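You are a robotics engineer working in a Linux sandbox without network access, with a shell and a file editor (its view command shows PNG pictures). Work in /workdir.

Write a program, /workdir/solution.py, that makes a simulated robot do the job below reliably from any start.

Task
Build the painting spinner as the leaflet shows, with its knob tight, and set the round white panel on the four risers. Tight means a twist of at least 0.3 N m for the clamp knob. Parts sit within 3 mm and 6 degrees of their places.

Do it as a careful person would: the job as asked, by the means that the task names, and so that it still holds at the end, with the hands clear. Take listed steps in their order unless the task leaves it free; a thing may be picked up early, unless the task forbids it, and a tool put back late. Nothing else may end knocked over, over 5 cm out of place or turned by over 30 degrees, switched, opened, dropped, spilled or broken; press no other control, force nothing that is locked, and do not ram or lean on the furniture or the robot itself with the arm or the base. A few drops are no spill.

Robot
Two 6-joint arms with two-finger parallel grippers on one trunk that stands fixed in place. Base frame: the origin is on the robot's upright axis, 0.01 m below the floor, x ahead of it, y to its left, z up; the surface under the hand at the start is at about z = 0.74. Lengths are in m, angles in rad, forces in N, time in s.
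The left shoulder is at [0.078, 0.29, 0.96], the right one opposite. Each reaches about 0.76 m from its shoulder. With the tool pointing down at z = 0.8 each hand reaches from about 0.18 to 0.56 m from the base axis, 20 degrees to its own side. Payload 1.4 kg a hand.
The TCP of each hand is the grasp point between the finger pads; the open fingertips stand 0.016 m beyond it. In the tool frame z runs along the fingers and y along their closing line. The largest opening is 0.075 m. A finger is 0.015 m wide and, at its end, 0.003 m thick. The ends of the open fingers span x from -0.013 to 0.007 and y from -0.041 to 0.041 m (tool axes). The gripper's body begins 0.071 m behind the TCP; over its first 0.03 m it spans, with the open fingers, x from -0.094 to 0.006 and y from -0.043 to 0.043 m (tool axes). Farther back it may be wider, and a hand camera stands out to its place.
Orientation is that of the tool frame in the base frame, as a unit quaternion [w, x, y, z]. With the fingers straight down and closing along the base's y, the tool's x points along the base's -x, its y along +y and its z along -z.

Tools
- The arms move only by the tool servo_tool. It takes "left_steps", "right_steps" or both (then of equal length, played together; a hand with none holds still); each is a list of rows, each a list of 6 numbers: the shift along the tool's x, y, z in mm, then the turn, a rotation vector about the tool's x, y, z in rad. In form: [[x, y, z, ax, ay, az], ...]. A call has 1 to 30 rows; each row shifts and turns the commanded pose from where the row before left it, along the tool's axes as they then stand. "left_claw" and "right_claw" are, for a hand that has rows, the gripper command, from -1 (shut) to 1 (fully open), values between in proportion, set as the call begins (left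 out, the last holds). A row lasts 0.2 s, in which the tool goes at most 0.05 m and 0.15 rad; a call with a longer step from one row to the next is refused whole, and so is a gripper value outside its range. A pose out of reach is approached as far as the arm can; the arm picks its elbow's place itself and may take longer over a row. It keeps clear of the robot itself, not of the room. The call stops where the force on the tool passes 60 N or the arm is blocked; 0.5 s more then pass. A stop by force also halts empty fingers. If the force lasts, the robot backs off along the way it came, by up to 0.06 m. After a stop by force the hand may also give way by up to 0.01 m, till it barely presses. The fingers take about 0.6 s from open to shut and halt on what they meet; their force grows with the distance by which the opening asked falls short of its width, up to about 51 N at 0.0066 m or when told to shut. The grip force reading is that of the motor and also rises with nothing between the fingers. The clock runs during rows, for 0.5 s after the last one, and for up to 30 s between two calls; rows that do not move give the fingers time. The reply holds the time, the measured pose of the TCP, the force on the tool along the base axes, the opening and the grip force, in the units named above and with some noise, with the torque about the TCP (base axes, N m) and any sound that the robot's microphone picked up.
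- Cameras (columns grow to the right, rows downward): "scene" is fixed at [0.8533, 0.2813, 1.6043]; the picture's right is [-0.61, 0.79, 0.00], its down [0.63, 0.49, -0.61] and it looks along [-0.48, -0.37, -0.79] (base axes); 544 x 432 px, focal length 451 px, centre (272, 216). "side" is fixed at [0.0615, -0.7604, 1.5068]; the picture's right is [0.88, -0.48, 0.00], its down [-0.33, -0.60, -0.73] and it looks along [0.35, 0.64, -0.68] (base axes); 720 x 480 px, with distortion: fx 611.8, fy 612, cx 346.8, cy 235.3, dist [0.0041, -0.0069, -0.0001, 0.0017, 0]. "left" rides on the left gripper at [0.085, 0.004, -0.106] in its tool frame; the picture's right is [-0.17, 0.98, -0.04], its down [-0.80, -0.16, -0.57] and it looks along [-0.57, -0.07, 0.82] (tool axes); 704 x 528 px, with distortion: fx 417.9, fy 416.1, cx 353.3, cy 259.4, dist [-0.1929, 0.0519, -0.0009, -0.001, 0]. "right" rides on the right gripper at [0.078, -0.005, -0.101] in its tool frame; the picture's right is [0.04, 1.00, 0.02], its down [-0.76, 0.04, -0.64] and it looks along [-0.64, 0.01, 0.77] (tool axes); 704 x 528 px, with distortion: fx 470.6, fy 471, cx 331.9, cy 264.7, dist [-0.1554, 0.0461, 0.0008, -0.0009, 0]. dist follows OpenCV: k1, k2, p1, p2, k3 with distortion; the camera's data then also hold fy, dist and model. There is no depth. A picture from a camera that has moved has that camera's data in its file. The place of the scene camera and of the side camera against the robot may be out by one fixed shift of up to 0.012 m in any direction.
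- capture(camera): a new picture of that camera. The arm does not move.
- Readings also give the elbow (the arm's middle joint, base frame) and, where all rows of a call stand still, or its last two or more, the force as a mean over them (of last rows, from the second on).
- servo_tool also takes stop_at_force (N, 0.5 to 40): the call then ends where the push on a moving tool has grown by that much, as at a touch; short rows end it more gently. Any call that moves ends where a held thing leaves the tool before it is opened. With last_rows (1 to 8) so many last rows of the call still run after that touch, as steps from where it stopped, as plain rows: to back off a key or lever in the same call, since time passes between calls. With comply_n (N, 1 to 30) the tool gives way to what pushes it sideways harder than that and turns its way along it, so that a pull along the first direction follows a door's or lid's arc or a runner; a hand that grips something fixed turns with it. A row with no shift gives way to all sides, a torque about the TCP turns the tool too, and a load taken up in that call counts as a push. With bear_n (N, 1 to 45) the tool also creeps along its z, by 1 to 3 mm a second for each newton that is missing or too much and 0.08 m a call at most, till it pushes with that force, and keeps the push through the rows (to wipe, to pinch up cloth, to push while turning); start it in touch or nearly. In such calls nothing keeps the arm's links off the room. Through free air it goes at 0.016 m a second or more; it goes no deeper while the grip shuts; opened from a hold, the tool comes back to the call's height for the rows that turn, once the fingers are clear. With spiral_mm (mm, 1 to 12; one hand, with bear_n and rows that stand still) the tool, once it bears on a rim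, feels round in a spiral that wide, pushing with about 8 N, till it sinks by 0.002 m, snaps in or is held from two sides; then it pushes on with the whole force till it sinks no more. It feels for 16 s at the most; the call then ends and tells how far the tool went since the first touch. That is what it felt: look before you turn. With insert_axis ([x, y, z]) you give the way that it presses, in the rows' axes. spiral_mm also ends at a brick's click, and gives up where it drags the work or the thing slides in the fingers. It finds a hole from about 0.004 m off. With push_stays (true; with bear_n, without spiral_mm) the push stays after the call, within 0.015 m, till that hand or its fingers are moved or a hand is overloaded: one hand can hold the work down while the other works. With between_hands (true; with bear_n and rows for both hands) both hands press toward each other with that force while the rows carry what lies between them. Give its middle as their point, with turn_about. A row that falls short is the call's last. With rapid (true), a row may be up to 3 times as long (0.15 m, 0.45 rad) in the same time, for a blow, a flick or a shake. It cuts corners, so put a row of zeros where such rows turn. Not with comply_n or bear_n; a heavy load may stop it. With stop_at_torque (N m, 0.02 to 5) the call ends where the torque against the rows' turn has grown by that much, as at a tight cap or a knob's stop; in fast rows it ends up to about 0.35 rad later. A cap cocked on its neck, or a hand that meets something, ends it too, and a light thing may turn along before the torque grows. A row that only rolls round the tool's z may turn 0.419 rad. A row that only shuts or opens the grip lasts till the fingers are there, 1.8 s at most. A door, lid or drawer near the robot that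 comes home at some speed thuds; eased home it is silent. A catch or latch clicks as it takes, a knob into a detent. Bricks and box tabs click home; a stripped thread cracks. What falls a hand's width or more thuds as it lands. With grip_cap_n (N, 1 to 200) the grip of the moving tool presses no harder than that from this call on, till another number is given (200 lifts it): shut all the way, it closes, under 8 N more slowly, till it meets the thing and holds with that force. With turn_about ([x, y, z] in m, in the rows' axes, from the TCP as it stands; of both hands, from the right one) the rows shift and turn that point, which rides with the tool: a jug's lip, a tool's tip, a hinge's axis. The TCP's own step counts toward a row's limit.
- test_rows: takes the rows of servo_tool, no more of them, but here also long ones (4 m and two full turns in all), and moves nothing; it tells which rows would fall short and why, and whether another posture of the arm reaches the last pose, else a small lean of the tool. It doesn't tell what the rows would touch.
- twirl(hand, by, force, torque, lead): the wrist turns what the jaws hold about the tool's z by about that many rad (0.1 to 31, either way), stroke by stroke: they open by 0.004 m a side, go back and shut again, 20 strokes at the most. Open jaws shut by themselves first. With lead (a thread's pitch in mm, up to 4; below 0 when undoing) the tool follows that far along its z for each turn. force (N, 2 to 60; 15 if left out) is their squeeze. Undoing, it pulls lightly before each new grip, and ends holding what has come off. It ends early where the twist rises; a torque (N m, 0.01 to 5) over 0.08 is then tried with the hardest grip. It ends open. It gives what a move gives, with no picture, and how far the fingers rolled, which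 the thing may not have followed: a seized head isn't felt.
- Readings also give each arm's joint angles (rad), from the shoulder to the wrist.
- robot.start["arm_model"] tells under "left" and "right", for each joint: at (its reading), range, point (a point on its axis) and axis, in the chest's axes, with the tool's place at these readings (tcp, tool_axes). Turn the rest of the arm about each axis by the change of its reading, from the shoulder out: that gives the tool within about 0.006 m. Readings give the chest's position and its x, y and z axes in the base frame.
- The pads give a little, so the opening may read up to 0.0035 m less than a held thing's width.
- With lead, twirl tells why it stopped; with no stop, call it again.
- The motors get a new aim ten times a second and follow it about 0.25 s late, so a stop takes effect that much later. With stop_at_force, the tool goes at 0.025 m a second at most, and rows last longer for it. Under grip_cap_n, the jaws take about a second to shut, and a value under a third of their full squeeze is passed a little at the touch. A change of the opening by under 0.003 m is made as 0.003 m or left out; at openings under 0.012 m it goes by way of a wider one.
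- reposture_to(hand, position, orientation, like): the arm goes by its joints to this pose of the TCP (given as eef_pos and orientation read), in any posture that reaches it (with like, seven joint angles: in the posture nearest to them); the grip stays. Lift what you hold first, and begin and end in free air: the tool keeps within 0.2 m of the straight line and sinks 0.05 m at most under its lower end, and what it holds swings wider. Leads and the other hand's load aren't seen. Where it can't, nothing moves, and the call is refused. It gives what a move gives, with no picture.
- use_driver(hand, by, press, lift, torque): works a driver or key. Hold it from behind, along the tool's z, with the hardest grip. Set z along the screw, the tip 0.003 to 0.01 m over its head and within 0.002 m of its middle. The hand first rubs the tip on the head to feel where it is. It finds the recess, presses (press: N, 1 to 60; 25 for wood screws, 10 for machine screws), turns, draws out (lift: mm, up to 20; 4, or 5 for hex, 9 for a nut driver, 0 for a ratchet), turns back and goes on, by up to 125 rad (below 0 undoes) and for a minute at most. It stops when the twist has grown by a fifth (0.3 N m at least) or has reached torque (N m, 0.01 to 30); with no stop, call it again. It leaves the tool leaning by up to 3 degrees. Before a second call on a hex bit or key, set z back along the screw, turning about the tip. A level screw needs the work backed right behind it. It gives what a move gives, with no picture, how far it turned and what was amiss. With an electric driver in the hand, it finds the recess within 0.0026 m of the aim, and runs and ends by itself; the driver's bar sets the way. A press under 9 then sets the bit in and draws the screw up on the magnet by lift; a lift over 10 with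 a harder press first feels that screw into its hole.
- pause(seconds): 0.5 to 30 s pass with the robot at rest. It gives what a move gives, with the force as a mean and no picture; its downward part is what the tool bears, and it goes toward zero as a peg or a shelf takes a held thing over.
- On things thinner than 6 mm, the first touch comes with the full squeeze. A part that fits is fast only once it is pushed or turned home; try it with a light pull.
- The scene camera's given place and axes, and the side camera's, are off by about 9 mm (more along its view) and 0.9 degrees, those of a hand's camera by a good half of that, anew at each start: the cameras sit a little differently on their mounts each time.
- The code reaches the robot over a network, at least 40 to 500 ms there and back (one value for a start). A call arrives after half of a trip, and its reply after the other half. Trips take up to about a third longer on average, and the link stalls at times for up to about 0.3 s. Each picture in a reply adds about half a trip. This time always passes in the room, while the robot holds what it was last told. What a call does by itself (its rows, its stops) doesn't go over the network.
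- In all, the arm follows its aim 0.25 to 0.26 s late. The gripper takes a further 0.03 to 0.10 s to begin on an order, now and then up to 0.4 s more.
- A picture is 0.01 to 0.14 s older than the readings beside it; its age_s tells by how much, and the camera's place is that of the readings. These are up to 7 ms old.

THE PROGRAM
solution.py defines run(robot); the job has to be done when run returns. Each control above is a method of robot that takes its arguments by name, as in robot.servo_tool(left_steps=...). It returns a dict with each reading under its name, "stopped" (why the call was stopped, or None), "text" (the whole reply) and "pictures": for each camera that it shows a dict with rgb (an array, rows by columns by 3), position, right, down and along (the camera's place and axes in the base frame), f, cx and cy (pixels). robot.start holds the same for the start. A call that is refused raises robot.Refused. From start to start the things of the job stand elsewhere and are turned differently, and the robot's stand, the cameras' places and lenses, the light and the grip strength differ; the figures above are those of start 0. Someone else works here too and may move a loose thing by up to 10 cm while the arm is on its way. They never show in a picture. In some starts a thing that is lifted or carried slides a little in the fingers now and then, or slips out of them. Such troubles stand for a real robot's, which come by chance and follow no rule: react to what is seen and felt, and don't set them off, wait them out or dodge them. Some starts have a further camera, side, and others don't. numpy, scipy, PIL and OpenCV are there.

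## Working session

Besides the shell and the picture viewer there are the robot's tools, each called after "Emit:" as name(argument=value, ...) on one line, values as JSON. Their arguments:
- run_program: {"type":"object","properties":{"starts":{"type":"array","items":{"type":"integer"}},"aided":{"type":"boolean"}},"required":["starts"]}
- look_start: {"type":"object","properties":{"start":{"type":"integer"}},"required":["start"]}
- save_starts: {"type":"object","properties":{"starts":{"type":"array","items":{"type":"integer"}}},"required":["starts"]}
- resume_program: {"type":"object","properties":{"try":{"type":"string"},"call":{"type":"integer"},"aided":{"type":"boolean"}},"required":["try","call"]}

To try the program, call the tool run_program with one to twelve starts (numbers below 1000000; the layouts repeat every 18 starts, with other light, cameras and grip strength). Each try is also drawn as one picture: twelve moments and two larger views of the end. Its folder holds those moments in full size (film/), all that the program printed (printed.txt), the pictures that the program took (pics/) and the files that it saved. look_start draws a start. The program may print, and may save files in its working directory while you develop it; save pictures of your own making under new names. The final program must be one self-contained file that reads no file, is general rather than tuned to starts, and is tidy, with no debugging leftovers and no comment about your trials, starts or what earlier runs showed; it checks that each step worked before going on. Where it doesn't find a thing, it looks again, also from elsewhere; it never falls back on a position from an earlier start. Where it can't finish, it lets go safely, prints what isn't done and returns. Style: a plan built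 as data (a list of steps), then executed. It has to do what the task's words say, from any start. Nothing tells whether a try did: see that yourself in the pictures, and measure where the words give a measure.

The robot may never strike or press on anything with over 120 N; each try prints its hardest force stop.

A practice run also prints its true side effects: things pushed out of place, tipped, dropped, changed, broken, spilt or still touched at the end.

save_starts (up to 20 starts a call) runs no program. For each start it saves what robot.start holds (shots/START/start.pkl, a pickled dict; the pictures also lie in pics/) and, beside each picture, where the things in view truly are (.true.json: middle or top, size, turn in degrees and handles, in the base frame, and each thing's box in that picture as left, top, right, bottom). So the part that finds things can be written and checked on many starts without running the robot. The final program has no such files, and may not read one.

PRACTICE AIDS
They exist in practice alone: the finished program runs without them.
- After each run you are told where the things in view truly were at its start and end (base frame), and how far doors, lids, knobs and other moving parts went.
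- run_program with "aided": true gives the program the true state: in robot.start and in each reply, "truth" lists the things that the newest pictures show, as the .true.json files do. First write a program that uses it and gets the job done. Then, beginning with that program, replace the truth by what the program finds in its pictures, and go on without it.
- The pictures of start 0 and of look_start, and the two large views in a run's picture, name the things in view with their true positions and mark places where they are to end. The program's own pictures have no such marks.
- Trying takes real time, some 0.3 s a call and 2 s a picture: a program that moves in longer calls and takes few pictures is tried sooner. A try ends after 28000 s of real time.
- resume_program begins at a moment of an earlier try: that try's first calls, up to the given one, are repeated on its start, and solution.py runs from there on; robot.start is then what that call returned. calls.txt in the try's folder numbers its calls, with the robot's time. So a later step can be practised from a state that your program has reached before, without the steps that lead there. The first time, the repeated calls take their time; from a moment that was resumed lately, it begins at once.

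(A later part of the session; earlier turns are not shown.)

```bash
cd /workdir && cat src/50_arm.py src/60_bench.py
```

```text
# ---------------------------------------------------------------- arms

def eased(count):
    """Shares of a way that starts and ends softly."""
    return (1 - np.cos(np.pi * np.arange(1, count + 1) / count))[:, None] / 2


def pointing(yaw, pitch):
    """The tool's turn with its fingers down, pitched forward and then yawed."""
    yaw, pitch = np.asarray(yaw)[..., None], np.asarray(pitch)[..., None]
    return pose(turn=yaw * Z) @ pose(turn=(np.pi - pitch) * Y)


def rows_between(poses):
    return untwist(inverse(poses[:-1]) @ poses[1:])


class Arm(Kinematics):
    """One arm with its gripper and camera. Its goals are true poses of the tool."""

    def __init__(self, robot, side):
        super().__init__(robot.start, side)
        self.robot, self.side = robot, side
        self.note(robot.start)
        self.aim = self.read
        self.trim = np.zeros(6)  # what the last picture showed beyond the known errors
        self.load = self.grip = None  # the part in the fingers, and the tool's pose in its frame
        self.grip_is_bad = False
        self.lens = fit_fingers(self.picture(), self.opening, self.read)
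        self.body, self.hands = body_shape(50).finished(), {}

    @property
    def at(self):
        return nudged(self.truly(self.read), self.trim)

    def reading(self, goal):
        return self.reading_for(nudged(goal, -self.trim))

    def hand(self, opening=None):
        opening = round(self.opening if opening is None else opening)
        if opening not in self.hands:
            self.hands[opening] = hand_shape(opening)
        return self.hands[opening]

    def bones(self, q):
        """Points along the links, from the elbow to the gripper's body."""
        tool, points, _ = self.chain(q)
        forearm = np.linspace(points[..., 2, :], points[..., 3, :], 6, axis=-2)
        return np.concatenate([forearm, points[..., 4:5, :], carry(tool, self.knuckle)], -2)

    def picture(self):
        return View(self.robot.capture(camera=self.side)["pictures"][self.side])

    def note(self, reply):
        turn = Rotation.from_quat(np.roll(reply[f"{self.side}_orientation"], -1)).as_rotvec()
        self.read = pose(np.array(reply[f"{self.side}_eef_pos"]) * 1000, turn)
        self.opening = reply[f"{self.side}_width"] * 1000
        self.force, self.moment = (np.array(reply[f"{self.side}_{name}"]) for name in ("ft_force", "moment"))
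        self.reply = reply  # dev

    def send(self, aims, **options):
        """Lead the motors through these readings."""
        for chunk in np.split(aims, range(30, len(aims), 30)):
            rows = rows_between(np.concatenate([self.aim[None], chunk])).tolist()
            reply = self.robot.servo_tool(**{f"{self.side}_steps": rows}, **options)
            self.note(reply)
            short = any("out of reach" in name for name in reply)
            self.aim = self.read if short or reply["stopped"] else chunk[-1]
            if reply["stopped"] or norm(gap(chunk[-1], self.aim) * [1, 1, 1, 100, 100, 100]) > 12:
                raise Trouble(f"the {self.side} arm stopped short: {reply['stopped'] or 'out of reach'}")

    def sweep(self, way, pace):
        """Follow a way, given as a function of its share, with at most this many mm a row."""
        rows = rows_between(way(np.vstack([[0], eased(20)])))
        longest = max(norm(rows[:, :3], axis=1).max() / pace, norm(rows[:, 3:], axis=1).max() / .135)
        self.send(way(eased(max(2, int(20 * longest) + 1))))

    def allow_for_lag(self, shares=.7):
        """In free air, take what the arm falls short of its aim as something to make up for."""
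        self.aim = nudged(self.aim, shares * gap(self.read, self.aim))

    def swing(self, goal, pace=42):
        """Go to these joint angles, or as near as the joints' ends allow."""
        start, goal = self.joints(self.aim), np.clip(goal, *(self.limits + [.02, -.02]).T)
        self.sweep(lambda share: self.forward(start + share * (goal - start)), pace)

    def push(self, goal, pace=6):
        """Go straight toward a pose, where something may be in the way."""
        start, step = self.aim, gap(self.reading(goal), self.aim)
        self.sweep(lambda share: nudged(start, share * step), pace)

    def glide(self, goal, pace=15):
        """Go straight to a pose through free air."""
        self.push(goal, pace)
        if norm(place(goal) - place(self.at)) > 14:
            self.push(self.at)
            raise Trouble(f"the {self.side} hand met something")
        self.allow_for_lag()

    def settle(self, goal, tolerance=.7, upright=.6):
        """Come closely to a pose; a miss in height counts less."""
        for _ in range(6):
            miss = gap(goal, self.at)
            if norm(miss[:3] * [1, 1, upright]) < tolerance and norm(miss[3:]) < (tolerance + .3) * DEG:
                break
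            self.glide(goal)
            if norm(self.force) > 25:
                raise Trouble(f"the {self.side} hand met something")

    def circle(self, start, middle, angle, press=0):
        """Turn from a pose about an upright axis."""
        self.sweep(lambda share: self.reading(self.pressing(about(middle, share * angle * Z) @ start, press)), 20)

    def height_over(self, goal):
        return self.at[2, 3] - goal[2, 3]

    def descend(self, goal, height):
        """Come down to a height over a pose in short steps, so that the joints' friction stays the same."""
        for over in height + np.array([10, 6, 3, 0]):
            self.glide(raised(goal, over))
        for _ in range(2):
            if norm(gap(goal, self.at)[:2]) > .7:
                self.glide(raised(goal, height))

    def sink(self, goal, height, guided=-np.inf):
        """Lower the tool to a height over a pose, or till it bears on something; tells whether it got there.

        Below the height from which the load is guided, the tool goes faster and gives way sideways.
        """
        aim, unloaded = self.height_over(goal) + self.aim[2, 3] - self.read[2, 3], min(self.force[2], 2)
        aside = np.zeros(3)
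        while self.height_over(goal) > height:
            over = self.height_over(goal)
            lag, push = over - aim, self.force[2] - unloaded
            if lag > 8 or lag > 4 and push > 7:
                return False
            aim -= np.clip(over - height + 1, 2.5, 10 if over < guided - 8 and lag < 3 else 3.5)
            if over < guided:
                aside[:2] += .3 * self.force[:2] * ramp(norm(self.force[:2]), 1.5, 4)
            press = min(over - aim, max(push - 2, 0) * .8) if lag > 1.5 else 0
            self.push(self.pressing(pose(aside) @ raised(goal, aim + press), press))
            trace("  sink", aim, press, gap(self.at, goal)[:3], self.force)  # dev
        return True

    def wiggle(self, middle, radius, angle=0.):
        """Feel round in widening circles, with a lighter push and turning to and fro about a point."""
        phases, relief = np.linspace(0, 4 * np.pi, 17)[1:, None], max(self.read[2, 3] - self.aim[2, 3] - 3.5, 0)
        shifts = radius * np.sqrt(phases / phases[-1]) * level(phases[:, 0]) + relief * Z
        aims = pose(shifts) @ about(middle, angle * np.sin(1.5 * phases) * Z) @ self.aim
        self.send(np.concatenate([aims, self.aim[None]]))

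    def hop(self, aside):
        """Drag to one side, lift a little, and come down from the other side."""
        steps = np.array([(.7, 0), (1.2, 0), (1.2, 5), (1, 11), (0, 12), (-1, 12), (-1, 12), (-1, 8), (-1, 4), (-1, 0), (0, 0)])
        self.send(pose(steps @ [aside, Z]) @ self.aim)

    def open(self, opening):
        """Set the fingers to an opening; 0 grips."""
        claw = float(np.clip(2 * opening / FULL_OPENING - 1, -1, 1))
        if opening == 0 or abs(min(opening, FULL_OPENING) - self.opening) > 2:
            self.send(np.array([self.aim] * 3), **{f"{self.side}_claw": claw})

    def holds(self, width=None):
        """Whether the shut fingers have something between them, of this width if one is given."""
        return self.opening > .7 and (width is None or -4.5 < self.opening - width < 2)

    @property
    def load_at(self):
        return self.at @ inverse(self.grip)


# ---------------------------------------------------------------- the bench

# First looks: a point on the board, the camera's distance, and the tool's yaw and pitch.
SURVEY = {
    "right": ((-20, 0, 380, 0, 0), (-20, -120, 330, 50, -10), (0, -280, 350, 0, 0), (-20, -60, 300, -50, 10),
              (0, 0, 300, 0, 20), (0, 40, 280, 40, -10), (0, 160, 320, -20, 0), (0, 0, 280, -20, -20)),
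    "left": ((-20, 100, 400, 0, 0), (0, 60, 320, -40, 10), (0, 120, 320, 50, 10), (0, 0, 330, 0, 20),
             (-110, 220, 300, 0, -10), (90, 250, 300, 0, -10), (90, 420, 300, -40, -10), (-110, 420, 300, -60, -10),
             (30, 480, 340, -80, -10), (-40, 470, 340, 0, -10)),
}


class Bench:
    """Where everything is, and how to move and look about among it."""

    TRUNK = trunk_shape()
    HAND_WOBBLE = leeway(.5, .15)  # what the arms' error model leaves unexplained
    BOARD_DOUBT = np.array([60, 60, 20, 1e-5, 1e-5, .2, .05])  # of its pose and the kit's scale

    def __init__(self, robot):
        self.robot = robot
        self.arms = [Arm(robot, side) for side in ("right", "left")]
        self.parts, self.sightings = [], []
        self.surveyed = False
        self.put_board(pose((480, -120, 750)), .96)

    def put_board(self, at, scale):
        """Note the board's pose. The foot may slide, so it is a landmark only in the survey."""
        self.board, self.scale = at, scale
        self.board_shape = self.landmarks = board_shape().finished(scale)
        self.room_shape = room_shape(scale, clutter=0 if self.surveyed else 110)
        if not self.surveyed:
            self.landmarks = board_shape().join(foot_shape(), np.eye(4)).finished(scale)

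    def on_board(self, point):
        return carry(self.board, self.scale * np.array([point], float))[0]

    def other(self, arm):
        return self.arms[arm is self.arms[0]]

    def things(self, without=()):
        """Shape and pose of the board and of the parts that lie about."""
        held = [arm.load for arm in self.arms]
        return [(self.board_shape, self.board)] + [
            (part.shape, part.at) for part in self.parts
            if not part.lost and part not in held and part not in without]

    def in_sight(self, without=()):
        """Shape and pose of all that may hide a thing from a camera, the hands apart."""
        return self.things(without) + [
            (arm.load.shape, arm.load_at) for arm in self.arms if arm.load and arm.load not in without]

    # ---- moving

    def room_for(self, shape, poses, without=()):
        things = self.things(without) + [(self.room_shape, self.board)]
        return np.min([shape.apart(poses, *thing) for thing in things], axis=0)

    def room_at(self, arm, tools, opening=None, without=()):
        """The gap round the hand and the wrist at these tool poses."""
        hand, read = arm.hand(opening), arm.reading(tools)
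        wrist = carry(tools @ inverse(read), arm.bones(arm.joints(read))[:, -3:])
        gaps = [shape.distance(carry(inverse(at), wrist)).min(1) - 42
                for shape, at in self.things() + [(self.room_shape, self.board)]]
        return np.min(gaps + [self.room_for(hand, tools, without), hand.apart(read, self.TRUNK, np.eye(4))], axis=0)

    def room_between(self, arm, q, shapes, other_at=None):
        """The gap to the other arm, for these joint angles and what the arm carries there."""
        other = self.other(arm)
        other_at = other.at if other_at is None else other_at
        own, theirs = arm.bones(q), other.bones(other.joints(other.reading(other_at)))
        gaps = [norm(own[:, :, None] - theirs, axis=3).min((1, 2)) - 105,
                other.hand().distance(carry(inverse(other_at), own)).min(1) - 55]
        for shape, poses in shapes:
            gaps.append(shape.apart(poses, other.hand(), other_at, 50.) - 10)
            gaps.append(shape.distance(carry(inverse(poses), theirs)).min(1) - 55)
            if other.load:
                gaps.append(shape.apart(poses, other.load.shape, other_at @ inverse(other.grip)))
        return np.min(gaps, axis=0)

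    def room_along(self, arm, start, goal):
        """The gap round the arm and its load on the way between two postures."""
        q = np.linspace(start, goal, 3 + int(np.abs((goal - start) * [30, 30, 25, 15, 15, 9]).max()))
        tools = nudged(arm.truly(arm.forward(q)), arm.trim)
        shapes = [(arm.hand(), tools)]
        if arm.load:
            shapes.append((arm.load.shape, tools @ inverse(arm.grip)))
        gaps = [self.room_at(arm, tools), self.room_between(arm, q, shapes)]
        return np.min(gaps + [self.room_for(*shape) for shape in shapes[1:]], axis=0)

    def retreats(self, arm, read):
        """A posture, and postures higher up and nearer the shoulder that lead away from it."""
        inward = -level(heading(place(read) - arm.root))
        shifts = np.array([up * Z + back * inward for up, back in ((50, 0), (60, 50), (120, 30), (150, 110))])
        q, higher = arm.joints(read), arm.joints(pose(shifts) @ read)
        tucked = np.r_[q[0], self.parked(arm)[1:5], q[5]]
        reared = q - np.outer((10 * DEG, 22 * DEG), arm.signs[1] * np.eye(6)[1])
        return [q, *higher[arm.slack(higher) > .03], *reared, tucked]

    def parked(self, arm):
        yaw = np.sign(arm.root[1]) * 10 * DEG
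        return arm.joints(pose(arm.root + 250 * level(yaw) + 70 * Z) @ pointing(yaw, 10 * DEG))

    def route(self, arm, read):
        """The shortest chain of postures to a reading that keeps well clear, or at least clear."""
        starts, ends = self.retreats(arm, arm.aim), self.retreats(arm, read)
        chains = [np.array([starts[0], a, b, ends[0]]) for a, b in product(starts, ends) if arm.slack(ends[0]) > 0]
        chains.sort(key=lambda chain: np.sqrt(norm(np.diff(chain, axis=0), axis=1)).sum())
        known = {}

        def clear(a, b):
            if (*a, *b) not in known:
                known[(*a, *b)] = self.room_along(arm, a, b)
            gaps = known[(*a, *b)]
            needed, rise = margin, 4 * np.arange(len(gaps)) - 2
            if np.array_equal(a, starts[0]):
                needed = np.minimum(needed, gaps[0] + rise)
            if np.array_equal(b, ends[0]):
                needed = np.minimum(needed, gaps[-1] + rise[::-1])
            return (gaps >= needed).all()

        for margin, chain in product((22, 12, 5), chains):
            chain = chain[np.r_[True, np.diff(chain, axis=0).any(1)]]
            if all(clear(a, b) for a, b in zip(chain, chain[1:])):
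                return chain[1:]
        raise NoWay(f"the {arm.side} arm has no clear way")

    def travel(self, arm, goal):
        """Bring the tool to a pose, round whatever is in the way."""
        for q in self.route(arm, arm.reading(goal)):
            arm.swing(q)
        arm.allow_for_lag()

    def park(self, arm):
        goal = arm.truly(arm.forward(self.parked(arm)))
        if norm(place(goal) - place(arm.at)) > 20:
            self.travel(arm, goal)

    # ---- looking

    def face(self, arm, point, distance, yaw=0, pitch=0, drawback=lambda tool: 0):
        """Turn a camera to a point, as nearly as wished as there is reach and room; yaw and pitch are in degrees."""
        choices = grid(span(80, 20) * DEG, np.arange(-30, 41, 10) * DEG, distance * np.array([1, 1.2, 1.5, 2]))
        sight = unit(FINGER[2] + 8 * X - place(arm.lens))
        tools = (pose(point) @ pointing(heading(point - arm.root) + choices[:, 0], choices[:, 1])
                 @ pose(-place(arm.lens) - choices[:, 2:] * sight))
        costs = 3 * norm((choices - [yaw * DEG, pitch * DEG, distance]) * [1, 2, 1.5 / distance], axis=1)
        q = arm.joints(arm.reading(tools))
        costs[arm.slack(q) < .08] = np.inf
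        extra = cache(lambda i: drawback(tools[i]) if self.room_along(arm, q[i], q[i]).min() >= 22 else np.inf)
        for _ in range(6):
            index, _ = cheapest(costs, extra, len(q))
            if index:
                with suppress(NoWay):
                    return self.travel(arm, tools[index])
                costs[index] = np.inf
        raise NoWay(f"the {arm.side} arm can't get a view")

    def look_at(self, arm, point, *how):
        self.face(arm, point, *how)
        return self.look(arm)

    def look(self, arm, at_load=False):
        """Take a picture, and learn from the board in it where the hand truly is."""
        view = arm.picture()
        arm.trim = np.zeros(6)
        view.at = arm.at @ arm.lens
        for each in self.arms:
            view.mask(each.hand(), each.at)
            if each.load and not at_load:
                view.mask(each.load.shape, each.load_at)
        view.arm, view.read = arm, arm.read
        self.register(view)
        return view

    def fit_board(self, view, sway, others):
        """The board's pose in a picture, sought the more widely the less the arm is known and the worse it fits."""
        known = sum(sighting[0] is view.arm for sighting in self.sightings) >= 5
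        freedom = sway @ leeway(3, .9) if known else sway @ leeway(12, 4) if self.sightings else leeway(22, [3, 3, 7])
        fits = [fit([view], self.landmarks, self.board, freedom, (*wide, 4, 3, 2, 1.5), others) for wide in ((), (14, 10, 7))]
        if not known or max(found.score for found in fits) < .45:
            guess = spot_board(view, self.board, self.scale, freedom)
            fits.append(fit([view], self.landmarks, guess, freedom, (6, 4, 3, 2, 1.5), others, self.board if known else guess))
        return max(fits, key=lambda found: found.score - .02 * norm(np.linalg.solve(freedom, gap(found.at, self.board))))

    def register(self, view):
        """Fit the board to a picture, and let that correct the arm's errors."""
        arm, others = view.arm, self.things()[1:]
        tool = view.at @ inverse(arm.lens)
        if arm.load:
            others.append((arm.load.shape, tool @ inverse(arm.grip)))
        found = self.fit_board(view, lever(tool, self.board), others)
        trim = np.zeros(6)
        if found.score > .4 and found.count > 30:
            certainty, wobble = found.certainty / 4, lever(tool, self.board) @ self.HAND_WOBBLE
            weight = np.linalg.solve(np.eye(6) + certainty @ wobble @ wobble.T, certainty)
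            seen = untwist(inverse(view.at) @ found.at) / np.r_[[self.scale] * 3, 1, 1, 1]
            self.sightings.append((arm, view.read, seen, np.linalg.cholesky(weight + 1e-6 * np.eye(6))))
            self.calibrate()
            shown = arm.truly(view.read) @ arm.lens @ pose(seen[:3] * self.scale, seen[3:])
            trim = self.HAND_WOBBLE @ wobble.T @ weight @ gap(self.board, shown)
        arm.trim = trim
        view.at = nudged(arm.truly(view.read), trim) @ arm.lens
        trace_view(self, view, found, gap(view.at @ inverse(arm.lens), tool))  # dev

    def calibrate(self):
        """Find the arms' errors, the board's pose and the kit's scale that explain all sightings."""
        count = len(Arm.ERROR_SIZE)
        sizes = np.r_[Arm.ERROR_SIZE, Arm.ERROR_SIZE, self.BOARD_DOUBT * (1e-4 if self.surveyed else 1)]
        values = np.r_[self.arms[0].errors, self.arms[1].errors, np.zeros(7)] / sizes
        for rounds in range(3):
            trials = (values + np.vstack([0 * values, 1e-3 * np.eye(len(values))]))[:, None] * sizes
            boards, scales, misses = nudged(self.board, trials[..., -7:-1]), self.scale + trials[..., -1:], []
            for index, arm in enumerate(self.arms):
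                own = [sighting[1:] for sighting in self.sightings if sighting[0] is arm]
                if own:
                    read, seen, root = map(np.array, zip(*own))
                    shown = (arm.truly(read, trials[..., index * count:(index + 1) * count])
                             @ arm.lens @ pose(seen[:, :3] * scales, seen[:, 3:]))
                    misses.append(np.einsum("tni,nij->tnj", gap(boards, shown), root))
            misses = np.concatenate(misses, 1)
            if rounds:
                misses /= np.sqrt(1 + dot(misses[0], misses[0]) / 25)[:, None]
            misses = misses.reshape(len(trials), -1)
            slopes = (misses[1:] - misses[0]) / 1e-3
            values = values - np.linalg.solve(slopes @ slopes.T + np.eye(len(values)), slopes @ misses[0] + values)
        self.arms[0].errors, self.arms[1].errors, change = np.split(values * sizes, [count, 2 * count])
        self.put_board(nudged(self.board, change[:6]), self.scale + change[6])

    def find_board(self):
        """Place the board roughly by its blue foot, in the first pictures or in further ones."""
        views = [View(picture) for picture in self.robot.start["pictures"].values()]
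        for arm in self.arms:
            self.park(arm)
        for inward in (15, 35, 55, 0):
            spot, merit = spot_foot(views, place(self.board)[2])
            if merit > 1.4:
                return self.put_board(pose(spot), self.scale)
            for arm in self.arms:
                q = self.parked(arm)
                arm.swing(q - np.sign(arm.root[1]) * inward * DEG * np.eye(6)[0])
                views.append(arm.picture())
                arm.swing(q)
        raise Trouble("the spinner's foot is not to be seen")

    def look_round(self):
        """Pictures of the whole table from many sides."""
        views = []
        for arm in self.arms:
            self.park(self.other(arm))
            for x, y, *how in SURVEY[arm.side]:
                views.append(self.look_at(arm, self.on_board((x, y, 0)), *how))
        return views

    def nearer_arm(self, point):
        return min(self.arms, key=lambda arm: norm(point - arm.root) + 1000 * (arm.load is not None))

    def look_from_sides(self, point, distance, pitch=0):
        """Pictures of a point from three sides."""
        arm = self.nearer_arm(point)
        self.park(self.other(arm))
        arm.open(FULL_OPENING)
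        return [self.look_at(arm, point, distance, yaw, pitch) for yaw in (-40, 0, 40)]

    def survey(self):
        """Look over the table, and calibrate the arms by that."""
        self.find_board()
        views = self.look_round()
        for view in views:
            self.sightings = [sighting for sighting in self.sightings if sighting[1] is not view.read]
            view.at = view.arm.truly(view.read) @ view.arm.lens
            self.register(view)
        for arm in self.arms:
            arm.trim = np.zeros(6)
            if sum(sighting[0] is arm for sighting in self.sightings) < 5:
                raise Trouble(f"the {arm.side} camera doesn't make out the board")
        self.surveyed = True
        self.put_board(self.board, self.scale)
        return views
```

```bash
cd /workdir && cat src/65_finder.py src/90_run.py
```

```text
# ---------------------------------------------------------------- finding parts

class Finder(Bench):
    """Finds parts: likely spots by their colour, then their poses by their edges."""

    CELL = 3  # of the map of the table
    MAP = np.arange(-215, 270, CELL), np.arange(-560, 680, CELL)

    def tints(self, view):
        """A picture's colours against the board's, and how much edge there is at each pixel."""
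        pixels = view.project(carry(self.board, self.scale * grid(span(140, 20), span(400, 20), [0])))
        seen = view.shows(pixels)
        logs = np.log(view.image + 10)
        grey = np.median(sample(logs, pixels[seen]) if seen.sum() > 20 else logs.reshape(-1, 3), axis=0)
        edges = norm(cv2.morphologyEx(logs, cv2.MORPH_GRADIENT, np.ones((3, 3))), axis=2)
        return blur(np.dstack([logs - grey, ramp(edges, .1, .4)]), 1.5)

    def table_map(self, views, cells):
        """The pictures' tints at the cells of the map, and how well each is seen."""
        total, weights = 0, 1e-6
        for view in views:
            if view.tints is None:
                view.tints = self.tints(view)
            pixels = view.project(cells)
            weight = view.shows(pixels) * (300 / norm(cells - place(view.at), axis=1).clip(250)) ** 3
            total, weights = total + weight[:, None] * sample(view.tints, pixels), weights + weight
        size = len(self.MAP[0]), len(self.MAP[1])
        return (total.T / weights).reshape(4, *size), weights.reshape(size).clip(0, .3) / .3

    def contrast(self, part, colour, seen, yaw):
        """How far a patch of the part's size stands out from all its sides, at each cell."""
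        reach = part.shape.corners.max(0) + 2 if part.kind is ARM else norm(part.shape.corners[:, :2], axis=1).max()
        offsets = span(np.max(reach) + 15, self.CELL)
        local = carry(rolls(Z, -yaw), grid(offsets, offsets, [0]))
        beyond = (np.abs(local) - reach)[:, :2].max(1) if part.kind is ARM else norm(local, axis=1) - reach
        side = np.round(heading(local / reach) / (90 * DEG)) % 4
        kernels = [beyond < 0] + [(beyond > 3) & (beyond < 13) & (side == i) for i in range(4)]
        both = np.dstack([colour * seen, seen]).astype(np.float32)
        sums = np.array([cv2.filter2D(both, -1, (k / k.sum()).reshape(len(offsets), -1)) for k in kernels])
        means = sums[..., 0] / (sums[..., 1] + .01)
        return (means[0] - .7 * means[1:].max(0) - .3 * means[1:].mean(0)) * sums[0, ..., 1] ** 2

    def holes(self, part, colour, seen, yaw):
        """How well an arm's row of holes shows, at each cell."""
        offsets = span(part.shape.size, self.CELL)
        local = np.abs(carry(rolls(Z, -yaw), grid(offsets, offsets, [0]))) / self.scale
        apart = norm(local[:, None] - np.outer((0, *ARM_HOLES), X), axis=2).min(1)
        holes, wood = apart < 6, (apart > 10) & (local[:, 1] < 5)
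        kernel = (holes / holes.sum() - wood / wood.sum()).reshape(len(offsets), -1)
        return cv2.filter2D(np.float32(colour * seen), -1, kernel)

    def likely_spots(self, part, views, sign, count):
        """Place, yaw in degrees and merit of the spots that show most of a sign of the part."""
        spots = []
        for floor in self.floors(part):
            top = floor - 2 + {HUB: HUB_PLATE, FOOT: 10, RISER: 24}.get(part.kind, part.height)
            cells = carry(self.board, grid(*self.MAP, [top - self.board[2, 3]]))
            tints, seen = self.table_map(views, cells)
            for shape, at in self.things([part])[1:] + [(self.room_shape, self.board)]:
                near = np.flatnonzero(norm(cells - place(at), axis=1) < shape.size + 6)
                seen.flat[near[shape.distance(carry(inverse(at), cells[near] + 6 * Z)) < 6]] = 0
            for yaw in range(0, 180, 3) if part.kind is ARM else (0,):
                merit = sign(part, part.kind.colour(*tints), seen, yaw)
                peaks = np.flatnonzero((merit == cv2.dilate(merit, np.ones((15, 15)))) & (merit > .02))
                spots += [(cells[i], yaw + heading(self.board[:3, 0]) / DEG, merit.flat[i]) for i in peaks]
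        chosen = []
        for spot in sorted(spots, key=lambda spot: -spot[2]):
            if len(chosen) < count and all(norm((spot[0] - other[0])[:2]) > 25 for other in chosen):
                chosen.append(spot)
        return chosen

    def floors(self, part):
        """The heights at which a part may lie."""
        return self.board[2, 3] + self.scale * np.array([PANEL_STAND, 0] if part.kind is PANEL else [0, BOARD_LOW[2]])

    def views_of(self, part, point, views, count=5):
        """The pictures that show most of what lies at a point."""
        ring = point + level(np.arange(12) * np.pi / 6) * part.shape.size * np.tile([.4, .9], 6)[:, None]
        worth = np.array([view.shows(view.project(ring)).mean() ** 2 / norm(place(view.at) - point) for view in views])
        return [views[i] for i in np.argsort(-worth)[:count] if worth[i] > .3 * worth.max()]

    def locate(self, part, views, point, yaw):
        """The part's best pose near a point: flat on the board or the table, or else leaning."""
        views, others = self.views_of(part, point, views), self.things([part])
        flat, leaning = part.attitudes(yaw)
        shifts = grid(span(22, 2), span(22, 2), [0])
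        fits = []
        on_foot = any(other.kind is FOOT and not other.lost and norm(point - place(other.at)) < FOOT_RADIUS for other in self.parts)
        for height in [self.board[2, 3] + 13] if on_foot else self.floors(part):
            for poses, freedom, favour in ((flat, leeway([5, 5, .15], [.1, .1, 5]), 1.15), (leaning, leeway([5, 5, .5], 5), 1)):
                guesses = scan(views, part.shape, part.resting(pose(point) @ poses, height), shifts, others[:1])
                for guess in guesses[:3]:
                    found = fit(views, part.shape, guess, freedom, (4, 3, 2, 1.5), others)
                    if self.board_shape.distance(carry(inverse(self.board) @ found.at, part.shape.skin)).min() > -4:
                        fits.append(((found.score * favour - .2) * np.sqrt(found.count), found))
        return max(fits, key=lambda pair: pair[0], default=(0, None))[1]

    def spot(self, part, views):
        """The best fit of a part anywhere in some pictures, or None."""
        best, most = None, 0
        for sign in (self.holes, self.contrast) if part.kind is ARM else (self.contrast,):
            for point, yaw, merit in () if best else self.likely_spots(part, views, sign, 5):
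                if merit / 2 + .45 > most:
                    found = self.locate(part, views, point, yaw)
                    trace("  spot", part.kind.name, point.round(), float(merit), found and (round(found.score, 2), found.count, int(found.witnesses)))  # dev
                    if found and found.evidence > .22 and found.evidence + merit / 2 > most:
                        best, most = found, found.evidence + merit / 2
        return best

    def seek(self, part, views):
        """Find a part in some pictures, with a closer look at what too few of them show; tells whether it was found."""
        for _ in range(4):
            found = self.spot(part, views)
            if not found:
                break
            if found.witnesses >= 3:
                part.at, part.lost = found.at, False
                trace_fit("found", self.views_of(part, place(found.at), views)[:1], part, found)  # dev
                return True
            with suppress(Trouble):
                views = views + self.look_from_sides(place(found.at), 230 + part.shape.size)
        return False

    def confirm(self, part, views, guess, reach=6):
        """See whether a part lies about where it is expected, and note exactly where; tells whether it does."""
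        views, others = self.views_of(part, place(guess), views), self.in_sight([part])
        if not views:
            return False
        starts = [scan(views, part.shape, [guess], grid(span(far, 1), span(far, 1), [0]), others)[0] for far in (reach, 35)]
        slant = .1 if abs(guess[2, 2]) > .995 else .5
        found, rival = (fit(views, part.shape, start, leeway([3, 3, .1], [slant, slant, 3]), (4, 3, 2, 1.5), others)
                        for start in starts)
        trace_fit("confirm", views[:1], part, found, gap(found.at, guess)[:3], rival.score)  # dev
        if found.score - 1 / np.sqrt(found.count + 1) < .18 or rival.evidence > found.evidence + .1:
            return False
        part.at, part.lost = found.at, False
        return True

    def search(self, part):
        """Look for a part round where it was last, and then everywhere."""
        part.lost = True
        if part.at is not None:
            point = np.r_[place(part.at)[:2], self.floors(part)[0]]
            if self.seek(part, self.look_from_sides(point, 260 + part.shape.size)):
                return
        if not self.seek(part, self.look_round()):
            raise Trouble(f"the {part.kind.name} is not to be seen")

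    def take_stock(self):
        """Find the board and all parts of the kit; those that come in holders are sought there first."""
        views = self.survey()
        homes = [(FOOT, 0 * Z), *((RISER, hole) for hole in RACK_HOLES), (WASHER, WASHER_PEG)]
        self.parts = [Part(kind, self.scale) for kind, _ in homes]
        for part, (_, home) in zip(self.parts, homes):
            self.confirm(part, views, self.board @ pose(self.scale * home + part.height / 2 * Z))
        self.parts += [Part(kind, self.scale) for kind in (PANEL, KNOB, SHIELD, BEARING, ARM, ARM, HUB, COLLAR)]
        for part in sorted(self.parts, key=lambda part: part.kind is WASHER):
            if part.lost:
                self.seek(part, views)


# ---------------------------------------------------------------- the job

PLAN = [
    ("find the parts", Builder.take_stock),
    ("put the spacer collar on the spindle", Builder.fit_part, COLLAR),
    ("put the ball bearing on the collar", Builder.fit_part, BEARING),
    ("put the drip shield on the bearing", Builder.fit_part, SHIELD),
    ("put the hub on the spindle", Builder.fit_part, HUB),
    ("lay an arm in the hub, notch up", Builder.fit_part, ARM),
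    ("lay the other arm across it, notch down", Builder.fit_part, ARM),
    ("put the washer on the stud", Builder.fit_part, WASHER),
    ("screw the clamp knob tight", Builder.screw_on_knob),
    *[(f"set riser {number} in its arm's middle hole", Builder.fit_part, RISER) for number in (1, 2, 3, 4)],
    ("lay the panel on the risers", Builder.lay_panel),
]
ATTEMPTS = 6


def carry_out(builder, words, action, *arguments):
    """Do one step, trying again after trouble; tells whether it was done."""
    builder.unrest = 0.
    for attempt in range(ATTEMPTS):
        try:
            if attempt:
                builder.recover()
            action(builder, *arguments)
            return True
        except (Trouble, builder.robot.Refused) as trouble:
            trace("TROUBLE", words, trouble, [f.name for f in _tb.extract_tb(trouble.__traceback__)][1:])  # dev
            checkpoint(builder, "trouble")  # dev
            print(f"Could not yet {words}: {trouble}")
    return False


def run(robot):
    robot = _Robot(robot)  # dev
    if STATE: return resume(robot)  # dev
    builder, steps = Builder(robot), list(PLAN)
    while steps and carry_out(builder, *steps[0]):
        steps.pop(0)
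        builder.done = len(PLAN) - len(steps); checkpoint(builder, PLAN[builder.done - 1][0])  # dev
    builder.finish()
    print("Not done: " + "; ".join(step[0] for step in steps) if steps else "The spinner is built.")
```

```bash
cd /workdir && cat src/70_hands.py
```

```text
# ---------------------------------------------------------------- handling

APPROACH = 45  # length of the straight way to and from a grip
SPREADS = (20, 9)  # by how much the fingers open beyond a part's width, with room and without
EASY = 4  # the cost up to which a plan isn't worth improving


@dataclass
class Carry:
    """Which arm takes a part, by which grip, and to which pose."""
    cost: float = np.inf
    part: Part = None
    arm: Arm = None
    grip: np.ndarray = None
    goal: np.ndarray = None
    action: object = None  # the method that carries out a plan which only prepares for another
    second: object = None  # what the other arm does

    def __lt__(self, other):
        return self.cost < other.cost

    def __bool__(self):
        return bool(self.cost < np.inf)


class Hands(Finder):
    """Takes parts and puts them down."""

    unrest = 0.  # by how much costs are shaken, so that another try goes another way
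    random = np.random.default_rng(0)

    # ---- planning

    def strain(self, arm, tools, rise, most_lean=62 * DEG):
        """How awkward these tool poses are, with the ways back and up from them; inf if out of reach."""
        lean = np.pi - tilt(tools)
        costs, near = np.full(lean.shape, np.inf), lean < most_lean
        near[near] = arm.slack(arm.joints(tools[near])) > -.09
        if near.any():
            read = arm.reading(tools[near])
            slack = np.min([arm.slack(arm.joints(at)) for at in (read, raised(read, rise), backed(read, APPROACH))], axis=0)
            costs[near] = np.where(slack > .05, 3 * ramp(slack, .35, .05) ** 2, np.inf)
        slant = (lean / (50 * DEG)) ** 2 + 2 * ramp(lean, 40 * DEG, 60 * DEG)
        return costs + slant + self.unrest * self.random.random(costs.shape)

    def squeeze(self, arm, part, at, grip):
        """How tight it is round the open hand at a grip (inf if it doesn't fit), and how far it may open."""
        tools = np.concatenate([raised(at @ grip, [3, 13, 28]), backed(raised(at @ grip, 3), [20, APPROACH])])
        room = min(self.room_for(arm.body, tools, [part]).min(), arm.body.distance(carry(inverse(grip), part.shape.skin)).min())
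        options = [(np.inf, part.width(grip) + SPREADS[-1])]
        for penalty, spread in enumerate(SPREADS) if room > 4 else ():
            opening = min(part.width(grip) + spread, FULL_OPENING)
            gaps = self.room_at(arm, tools, opening, [part])
            cost = 2 * penalty + 1.5 * ramp(gaps[0], 4.5, 2) + 3 * ramp(gaps[1:].min(), 12, 2) ** 2
            if gaps.min() > 2:
                options.append((cost + 2 * ramp(room, 30, 4) ** 2, opening))
            if gaps.min() > 2 and cost < 2 or gaps.min() < -4:
                break
        return min(options)

    def hidden(self, arm, part, at, grip):
        """The share of a part that other things hide from the camera as the hand comes to a grip."""
        points, eye = carry(at, part.shape.skin[::5]), place(backed(at @ grip, APPROACH) @ arm.lens)
        return np.any([shape.hides(carry(inverse(where), points), carry(inverse(where), eye[None])[0], -1)
                       for shape, where in self.things([part]) if where[2, 3] > at[2, 3] + 15] or [[False]], axis=0).mean()

    def takings(self, part, at=None, shallow=False):
        """For each arm that can take a part: the arm, its grips and their costs."""
        if at is None and self.holder(part):
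            return [(self.holder(part), self.holder(part).grip[None], np.zeros(1))]
        at, (grips, drawbacks), found = part.at if at is None else at, part.grips(shallow), []
        for arm in self.arms:
            costs = drawbacks[:, None] + self.strain(arm, at @ grips, 25) + 4 * np.abs((at @ grips)[..., 2, 1])
            choices = []
            for row, row_costs in zip(grips, costs):
                index, cost = cheapest(row_costs, lambda i: self.squeeze(arm, part, at, row[i])[0])
                if index:
                    choices.append((row[index], cost + 3 * self.hidden(arm, part, at, row[index])))
            if choices:
                found.append((arm, *map(np.array, zip(*choices))))
        return found if found or shallow or part.kind not in (COLLAR, KNOB) else self.takings(part, at, True)

    def plan(self, part, takings, goals, rise, clear_of=()):
        """The easiest way to lower a part to one of some goals; goals(arm, grips) gives their poses and costs."""
        best = Carry()
        for arm, grips, costs in takings:
            poses, extra = goals(arm, grips)
            poses = np.broadcast_to(poses, (len(poses), *grips.shape))

            def tightness(i, j):
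                if any(part.shape.apart(poses[i, j][None], *thing)[0] < 12 for thing in clear_of):
                    return np.inf
                return self.squeeze(arm, part, poses[i, j], grips[j])[0]

            index, cost = cheapest(costs + extra + self.strain(arm, poses @ grips, rise), tightness, 80)
            if cost < best.cost:
                best = Carry(cost, part, arm, grips[index[1]], poses[index].copy())
        return best

    def plan_to(self, part, seats, rise, takings=None, costs=0.):
        takings = self.takings(part) if takings is None else takings
        return self.plan(part, takings, lambda *_: (seats[:, None], np.reshape(costs, (-1, 1))), rise)

    def free_spots(self, part):
        """Clear spots on the board, those in easy reach of both arms first."""
        spots = carry(self.board, self.scale * grid(np.arange(-135, 120, 15), np.arange(-60, 390, 15), [0]))
        room = np.min([shape.distance(carry(inverse(at), spots + 8 * Z)) for shape, at in self.things([part])[1:]]
                      + [norm(spots - self.on_board(WASHER_PEG), axis=1) - 15], axis=0) - min(part.shape.size, 30)
        reach = np.max([norm((spots - arm.root)[:, :2], axis=1) for arm in self.arms], axis=0)
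        chosen = []
        for i in np.argsort(reach + 4 * (45 - room).clip(0) + 2 * (320 - spots[:, 0]).clip(0)):
            if room[i] > 15 and all(norm(spots[i] - other) > 50 for other in chosen):
                chosen.append(spots[i])
        return chosen[:10]

    def plan_aside(self, part, onward=lambda at: 0.):
        """The easiest way to put a part on a clear spot; onward(pose) tells what it costs to go on from there."""
        def goals(arm, grips):
            yaw, pitch = grid(heading(spot - arm.root) + span(105, 15) * DEG, span(56, 8) * DEG).T
            poses = pointing(yaw, pitch)[:, None] @ inverse(grips)
            poses[..., :3, 3] = spot
            poses, lean = part.resting(poses, spot[2]), np.abs(tilt(poses) - lie)
            corners = carry(inverse(self.board) @ poses, part.shape.corners) / self.scale
            fine = (((corners > BOARD_LOW - 15) & (corners < BOARD_HIGH + 15))[..., :2].all((-1, -2))
                    & (carry(poses @ grips, arm.body.corners)[..., 2].min(-1) > spot[2] + 2) & (lean < part.steady_lean()))
            averted = np.abs(wrap(heading(poses[..., :3, 2]) - heading(arm.root - spot)))
            return poses, np.where(fine, lean / (5 * DEG) + np.sin(lie) * (4 + 2 * averted), np.inf)

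        best, takings = Carry(), self.takings(part)
        for tried, spot in enumerate(self.free_spots(part)):
            for lie in part.lies():
                plan = self.plan(part, takings, goals, 25, self.things([part])[1:])
                if plan < best:
                    cost = plan.cost + 1 + onward(part.settled(plan.goal, spot[2]))
                    best = min(best, replace(plan, cost=cost, action=self.set_aside))
            if best and tried >= 2:
                break
        return best

    def plan_drag(self, part):
        """The easiest way to draw a part along under the shut fingertips, to where it can be taken."""
        if self.holder(part) or abs(part.at[2, 2]) < .99:
            return Carry()
        distance, direction = grid((20, 45, 90), heading(self.board[:3, 0]) + np.arange(8) * 45 * DEG).T
        goals = pose(distance[:, None] * level(direction)) @ part.at
        tools = pointing(*grid(np.arange(24) * 15 * DEG, span(48, 8) * DEG).T) @ pose(-PAD)
        tools = pose(place(part.at)) @ raised(tools, part.height / 2 - carry(tools, FINGER[1:3])[..., 2].min(1))
        grips, plans = inverse(part.at) @ tools, [Carry()]
        for goal in goals[self.board_shape.distance(carry(inverse(self.board), place(goals))) < 50]:
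            way = nudged(raised(part.at, 3), np.linspace(0, 1, 6)[:, None] * gap(goal, part.at))
            if goal[0, 3] > 230 and self.room_for(part.shape, way, [part]).min() > -1.5:
                onward = min((costs.min() for *_, costs in self.takings(part, goal)), default=np.inf)
                for arm in self.arms if onward < np.inf else ():
                    index, cost = cheapest(self.strain(arm, way[[0, -1], None] @ grips, 35).max(0), lambda i: (
                        0 if self.room_at(arm, way @ grips[i], 0, [part]).min() > 5 else np.inf))
                    if index:
                        plans.append(Carry(cost + onward + 8, part, arm, grips[index], goal, self.drag))
        return min(plans)

    def plan_pass(self, part, seats):
        """How one hand can pass a part to the other, so that it is then the right way up for these seats."""
        poses = pose(self.random.uniform((300, -80, 170), (450, 80, 290), (2500, 3)) + self.board[2, 3] * Z,
                     Rotation.from_quat(self.random.normal(size=(2500, 4))).as_rotvec())
        poses = poses[(self.room_for(part.shape, poses, [part]) > 30) & (part.shape.apart(poses, self.TRUNK, np.eye(4)) > 20)]
        wanted = part.grips()[0].reshape(-1, 4, 4)
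        wanted = wanted[tilt(seats[0] @ wanted) > 130 * DEG]
        best = Carry()
        for giver, grips, costs in self.takings(part):
            taker = self.other(giver)
            giving = costs + self.strain(giver, poses[:, None] @ grips, 0, 100 * DEG)
            taking = (self.strain(taker, poses[:, None] @ wanted, 0, 100 * DEG)
                      + self.strain(taker, seats[:, None] @ wanted, 45).min(0).clip(0, 5))
            side_by_side = norm(place(grips)[:, None] - place(wanted), axis=2) > 80
            rows = np.argsort(giving.min(1) + taking.min(1))[:60]

            def tightness(row, i, j):
                at = poses[rows[row]]
                tools = backed(at @ wanted[j], [0, APPROACH])
                hand, q = taker.hand(part.width(wanted[j]) + SPREADS[0]), taker.joints(taker.reading(tools))
                room = min(self.room_between(taker, q, [], at @ grips[i]).min(),
                           hand.apart(tools, giver.hand(45), at @ grips[i]).min(),
                           self.room_at(giver, (at @ grips[i])[None], 45, [part])[0])
                return 3 * ramp(room, 40, 15) + self.squeeze(taker, part, at, wanted[j])[0] if room > 15 else np.inf

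            index, cost = cheapest(giving[rows, :, None] + taking[rows, None] + np.where(side_by_side, 0, np.inf), tightness, 400)
            if cost < best.cost:
                taking = Carry(cost, part, taker, wanted[index[2]], poses[rows[index[0]]])
                best = Carry(cost, part, giver, grips[index[1]], taking.goal, self.turn_over, taking)
        return best

    # ---- doing

    def holder(self, part):
        return next((arm for arm in self.arms if arm.load is part), None)

    def sight_load(self, arm, views):
        """Note how the part sits in the fingers, where it may have slid or swung; one picture tells its distance poorly."""
        part, expected = arm.load, arm.load_at
        if not arm.holds():
            raise Trouble(f"the {part.kind.name} is not between the fingers")
        swings = about(place(arm.at @ pose(PAD)), np.outer(span(24, 3) * DEG, arm.at[:3, 1])) @ expected
        slid = scan(views, part.shape, swings, grid(span(12, 1), [0], span(12, 1)) @ arm.at[:3, :3].T)
        found = best_fit(views, part.shape, [expected, slid[0], *swings[[6, 7, 9, 10]]],
                         leeway([2, .8, 2], [.8, 3, .8], arm.at), self.things(), (10, 6, 4, 3, 2, 1.5))
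        trace_fit("held", views, part, found, arm.at[:3, :3].T @ gap(found.at, expected).reshape(2, 3).T * [1, 1 / DEG])  # dev
        if found.score > .27:
            change, ray = gap(found.at, expected)[:3], unit(place(expected) - place(views[0].at))
            along, likely = dot(change, ray), .7 + 1.5 * norm(np.cross(change, ray)) if found.witnesses < 2 else np.inf
            arm.grip = inverse(pose((np.clip(along, -likely, likely) - along) * ray) @ found.at) @ arm.at
        return found.score > .27

    def watch(self, arm, tools):
        """Bring the free hand's camera to where it sees this hand's load from the side, clear of these tool poses."""
        watcher, middle = self.other(arm), place(arm.load_at)
        skin = carry(inverse(arm.grip), arm.load.shape.skin)

        def drawback(tool):
            q, eye = watcher.joints(watcher.reading(tool))[None], place(tool @ watcher.lens)
            if any(self.room_between(watcher, q, [(watcher.hand(), tool[None])], at)[0] < 30 for at in tools):
                return np.inf
            between = heading(middle - eye) - heading(middle - place(arm.at @ arm.lens))
            hidden = arm.hand().hides(skin, carry(inverse(arm.at), eye[None])[0], 3).mean()
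            return 1.5 / ((1 - hidden) * np.sin(between) ** 2 + .05)

        watcher.open(FULL_OPENING)
        self.face(watcher, middle - 15 * Z, 290 + arm.load.shape.size / 2, 0, 10, drawback)

    def approach(self, part, arm, grip, opening):
        """Bring the fingers near a part, after a last look at it."""
        self.park(self.other(arm))
        arm.open(max(opening, 50))
        self.travel(arm, backed(part.at @ grip, APPROACH))
        self.refresh(part, self.look(arm))
        arm.open(opening)
        arm.glide(backed(part.at @ grip, 25))

    def reach_for(self, part, arm, grip):
        """Bring the open fingers round a part."""
        self.approach(part, arm, grip, self.squeeze(arm, part, part.at, grip)[1])
        arm.glide(raised(part.at @ grip, 3))
        arm.settle(part.at @ grip, 1)

    def refresh(self, part, view):
        if not self.confirm(part, [view], part.at):
            part.lost = True
            raise Trouble(f"the {part.kind.name} is not where it was")

    def close_on(self, part, arm, grip):
        arm.open(0)
        trace("gripped", arm.opening, part.width(grip), gap(part.at @ grip, arm.at))  # dev
        if not arm.holds(part.width(grip)):
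            part.lost = not self.holder(part)
            raise Trouble(f"the fingers missed the {part.kind.name}")
        arm.load, arm.grip_is_bad = part, False
        arm.grip = grip @ twist(untwist(inverse(part.at @ grip) @ arm.at) * [1, 0, 1, 0, 1, 0])

    def take(self, plan):
        """Grip a part and lift it, unless it is in the hand already."""
        part, arm, grip = plan.part, plan.arm, plan.grip
        trace("take", part.kind.name, arm.side, plan.cost, "lean", 180 - tilt(part.at @ grip) / DEG, 180 - tilt(plan.goal @ grip) / DEG)  # dev
        if arm.load is part:
            return
        self.reach_for(part, arm, grip)
        self.close_on(part, arm, grip)
        arm.glide(raised(arm.at, self.lift_for(part)), 8)
        self.sight_load(arm, [self.look(arm, at_load=True)])

    def let_go(self, arm, rise=35):
        """Ease off, open the fingers and lift the hand clear."""
        part, tool = arm.load, arm.at
        part.at, arm.load = arm.load_at, None
        if norm(place(arm.aim) - place(arm.read)) > 3:
            arm.push(tool)
        arm.open(self.squeeze(arm, part, part.at, arm.grip)[1])
        arm.glide(raised(tool, rise))

    def set_aside(self, plan):
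        """Put a part on the board, and see how it has come to lie."""
        part, arm = plan.part, plan.arm
        self.take(plan)
        tool = plan.goal @ plan.grip
        self.park(self.other(arm))
        self.travel(arm, raised(tool, 25))
        self.sight_load(arm, [self.look(arm, at_load=True)])
        tool = part.resting(tool @ inverse(arm.grip), self.board[2, 3]) @ arm.grip
        arm.glide(raised(tool, 7))
        arm.sink(tool, 1)
        self.let_go(arm)
        settled = part.settled(part.at, self.board[2, 3])
        if abs(tilt(settled) - tilt(part.at)) > 14 * DEG or not self.confirm(part, [self.look(arm)], settled):
            self.search(part)

    def drag(self, plan):
        """Draw a part along under the shut fingertips, and see where it has got to."""
        part, arm = plan.part, plan.arm
        self.approach(part, arm, plan.grip, 0)
        arm.settle(raised(part.at @ plan.grip, 5), 1)
        arm.sink(part.at @ plan.grip, -4)
        arm.sweep(lambda share: pose(share * (place(plan.goal) - place(part.at))) @ arm.aim, 4)
        arm.glide(raised(arm.at, 35))
        self.search(part)

    def turn_over(self, giving):
        """Turn a part the right way up by passing it from one hand to the other."""
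        taking = giving.second
        part, giver, taker = giving.part, giving.arm, taking.arm
        self.take(giving)
        self.park(taker)
        self.travel(giver, giving.goal @ giver.grip)
        taker.open(part.width(taking.grip) + SPREADS[0])
        self.travel(taker, backed(giver.load_at @ taking.grip, APPROACH))
        views, expected = [self.look(taker, at_load=True)], giver.load_at
        guess = scan(views, part.shape, [expected], grid(*[span(8, 1)] * 3))[0]
        found = best_fit(views, part.shape, [expected, guess], leeway(4, 1.5), (), (14, 10, 6, 4, 3, 2))
        trace_fit("passed", views, part, found, gap(found.at, expected) * [1, 1, 1, 57, 57, 57])  # dev
        part.at = found.at if found.score > .3 else expected
        taker.glide(backed(part.at @ taking.grip, 25))
        taker.settle(part.at @ taking.grip, 1)
        self.close_on(part, taker, taking.grip)
        giver.load = None
        giver.open(giver.opening + SPREADS[0])
        giver.glide(backed(giver.at, APPROACH))
        self.park(giver)
        self.sight_load(taker, [self.look(taker, at_load=True)])

    def lift_for(self, part):
        """How far a part has to be lifted straight to come free."""
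        lifts = np.arange(25, 90, 10)
        free = self.room_for(part.shape, raised(part.at, lifts), [part]) > 6
        return lifts[free.argmax()]

    def withdraw(self, arm):
        """Lift the hand out of whatever is round it, and park the arm."""
        if arm.load or self.room_at(arm, arm.at[None])[0] < 20:
            ways = np.concatenate([raised(arm.at, [75, 50]), backed(arm.at, [50]), raised(arm.at, [25])])
            room = np.minimum(self.room_at(arm, ways), 10) + 100 * np.minimum(arm.slack(arm.joints(arm.reading(ways))), .02) / .02
            if room.max() > 90:
                arm.glide(ways[room.argmax()])
        self.park(arm)
```

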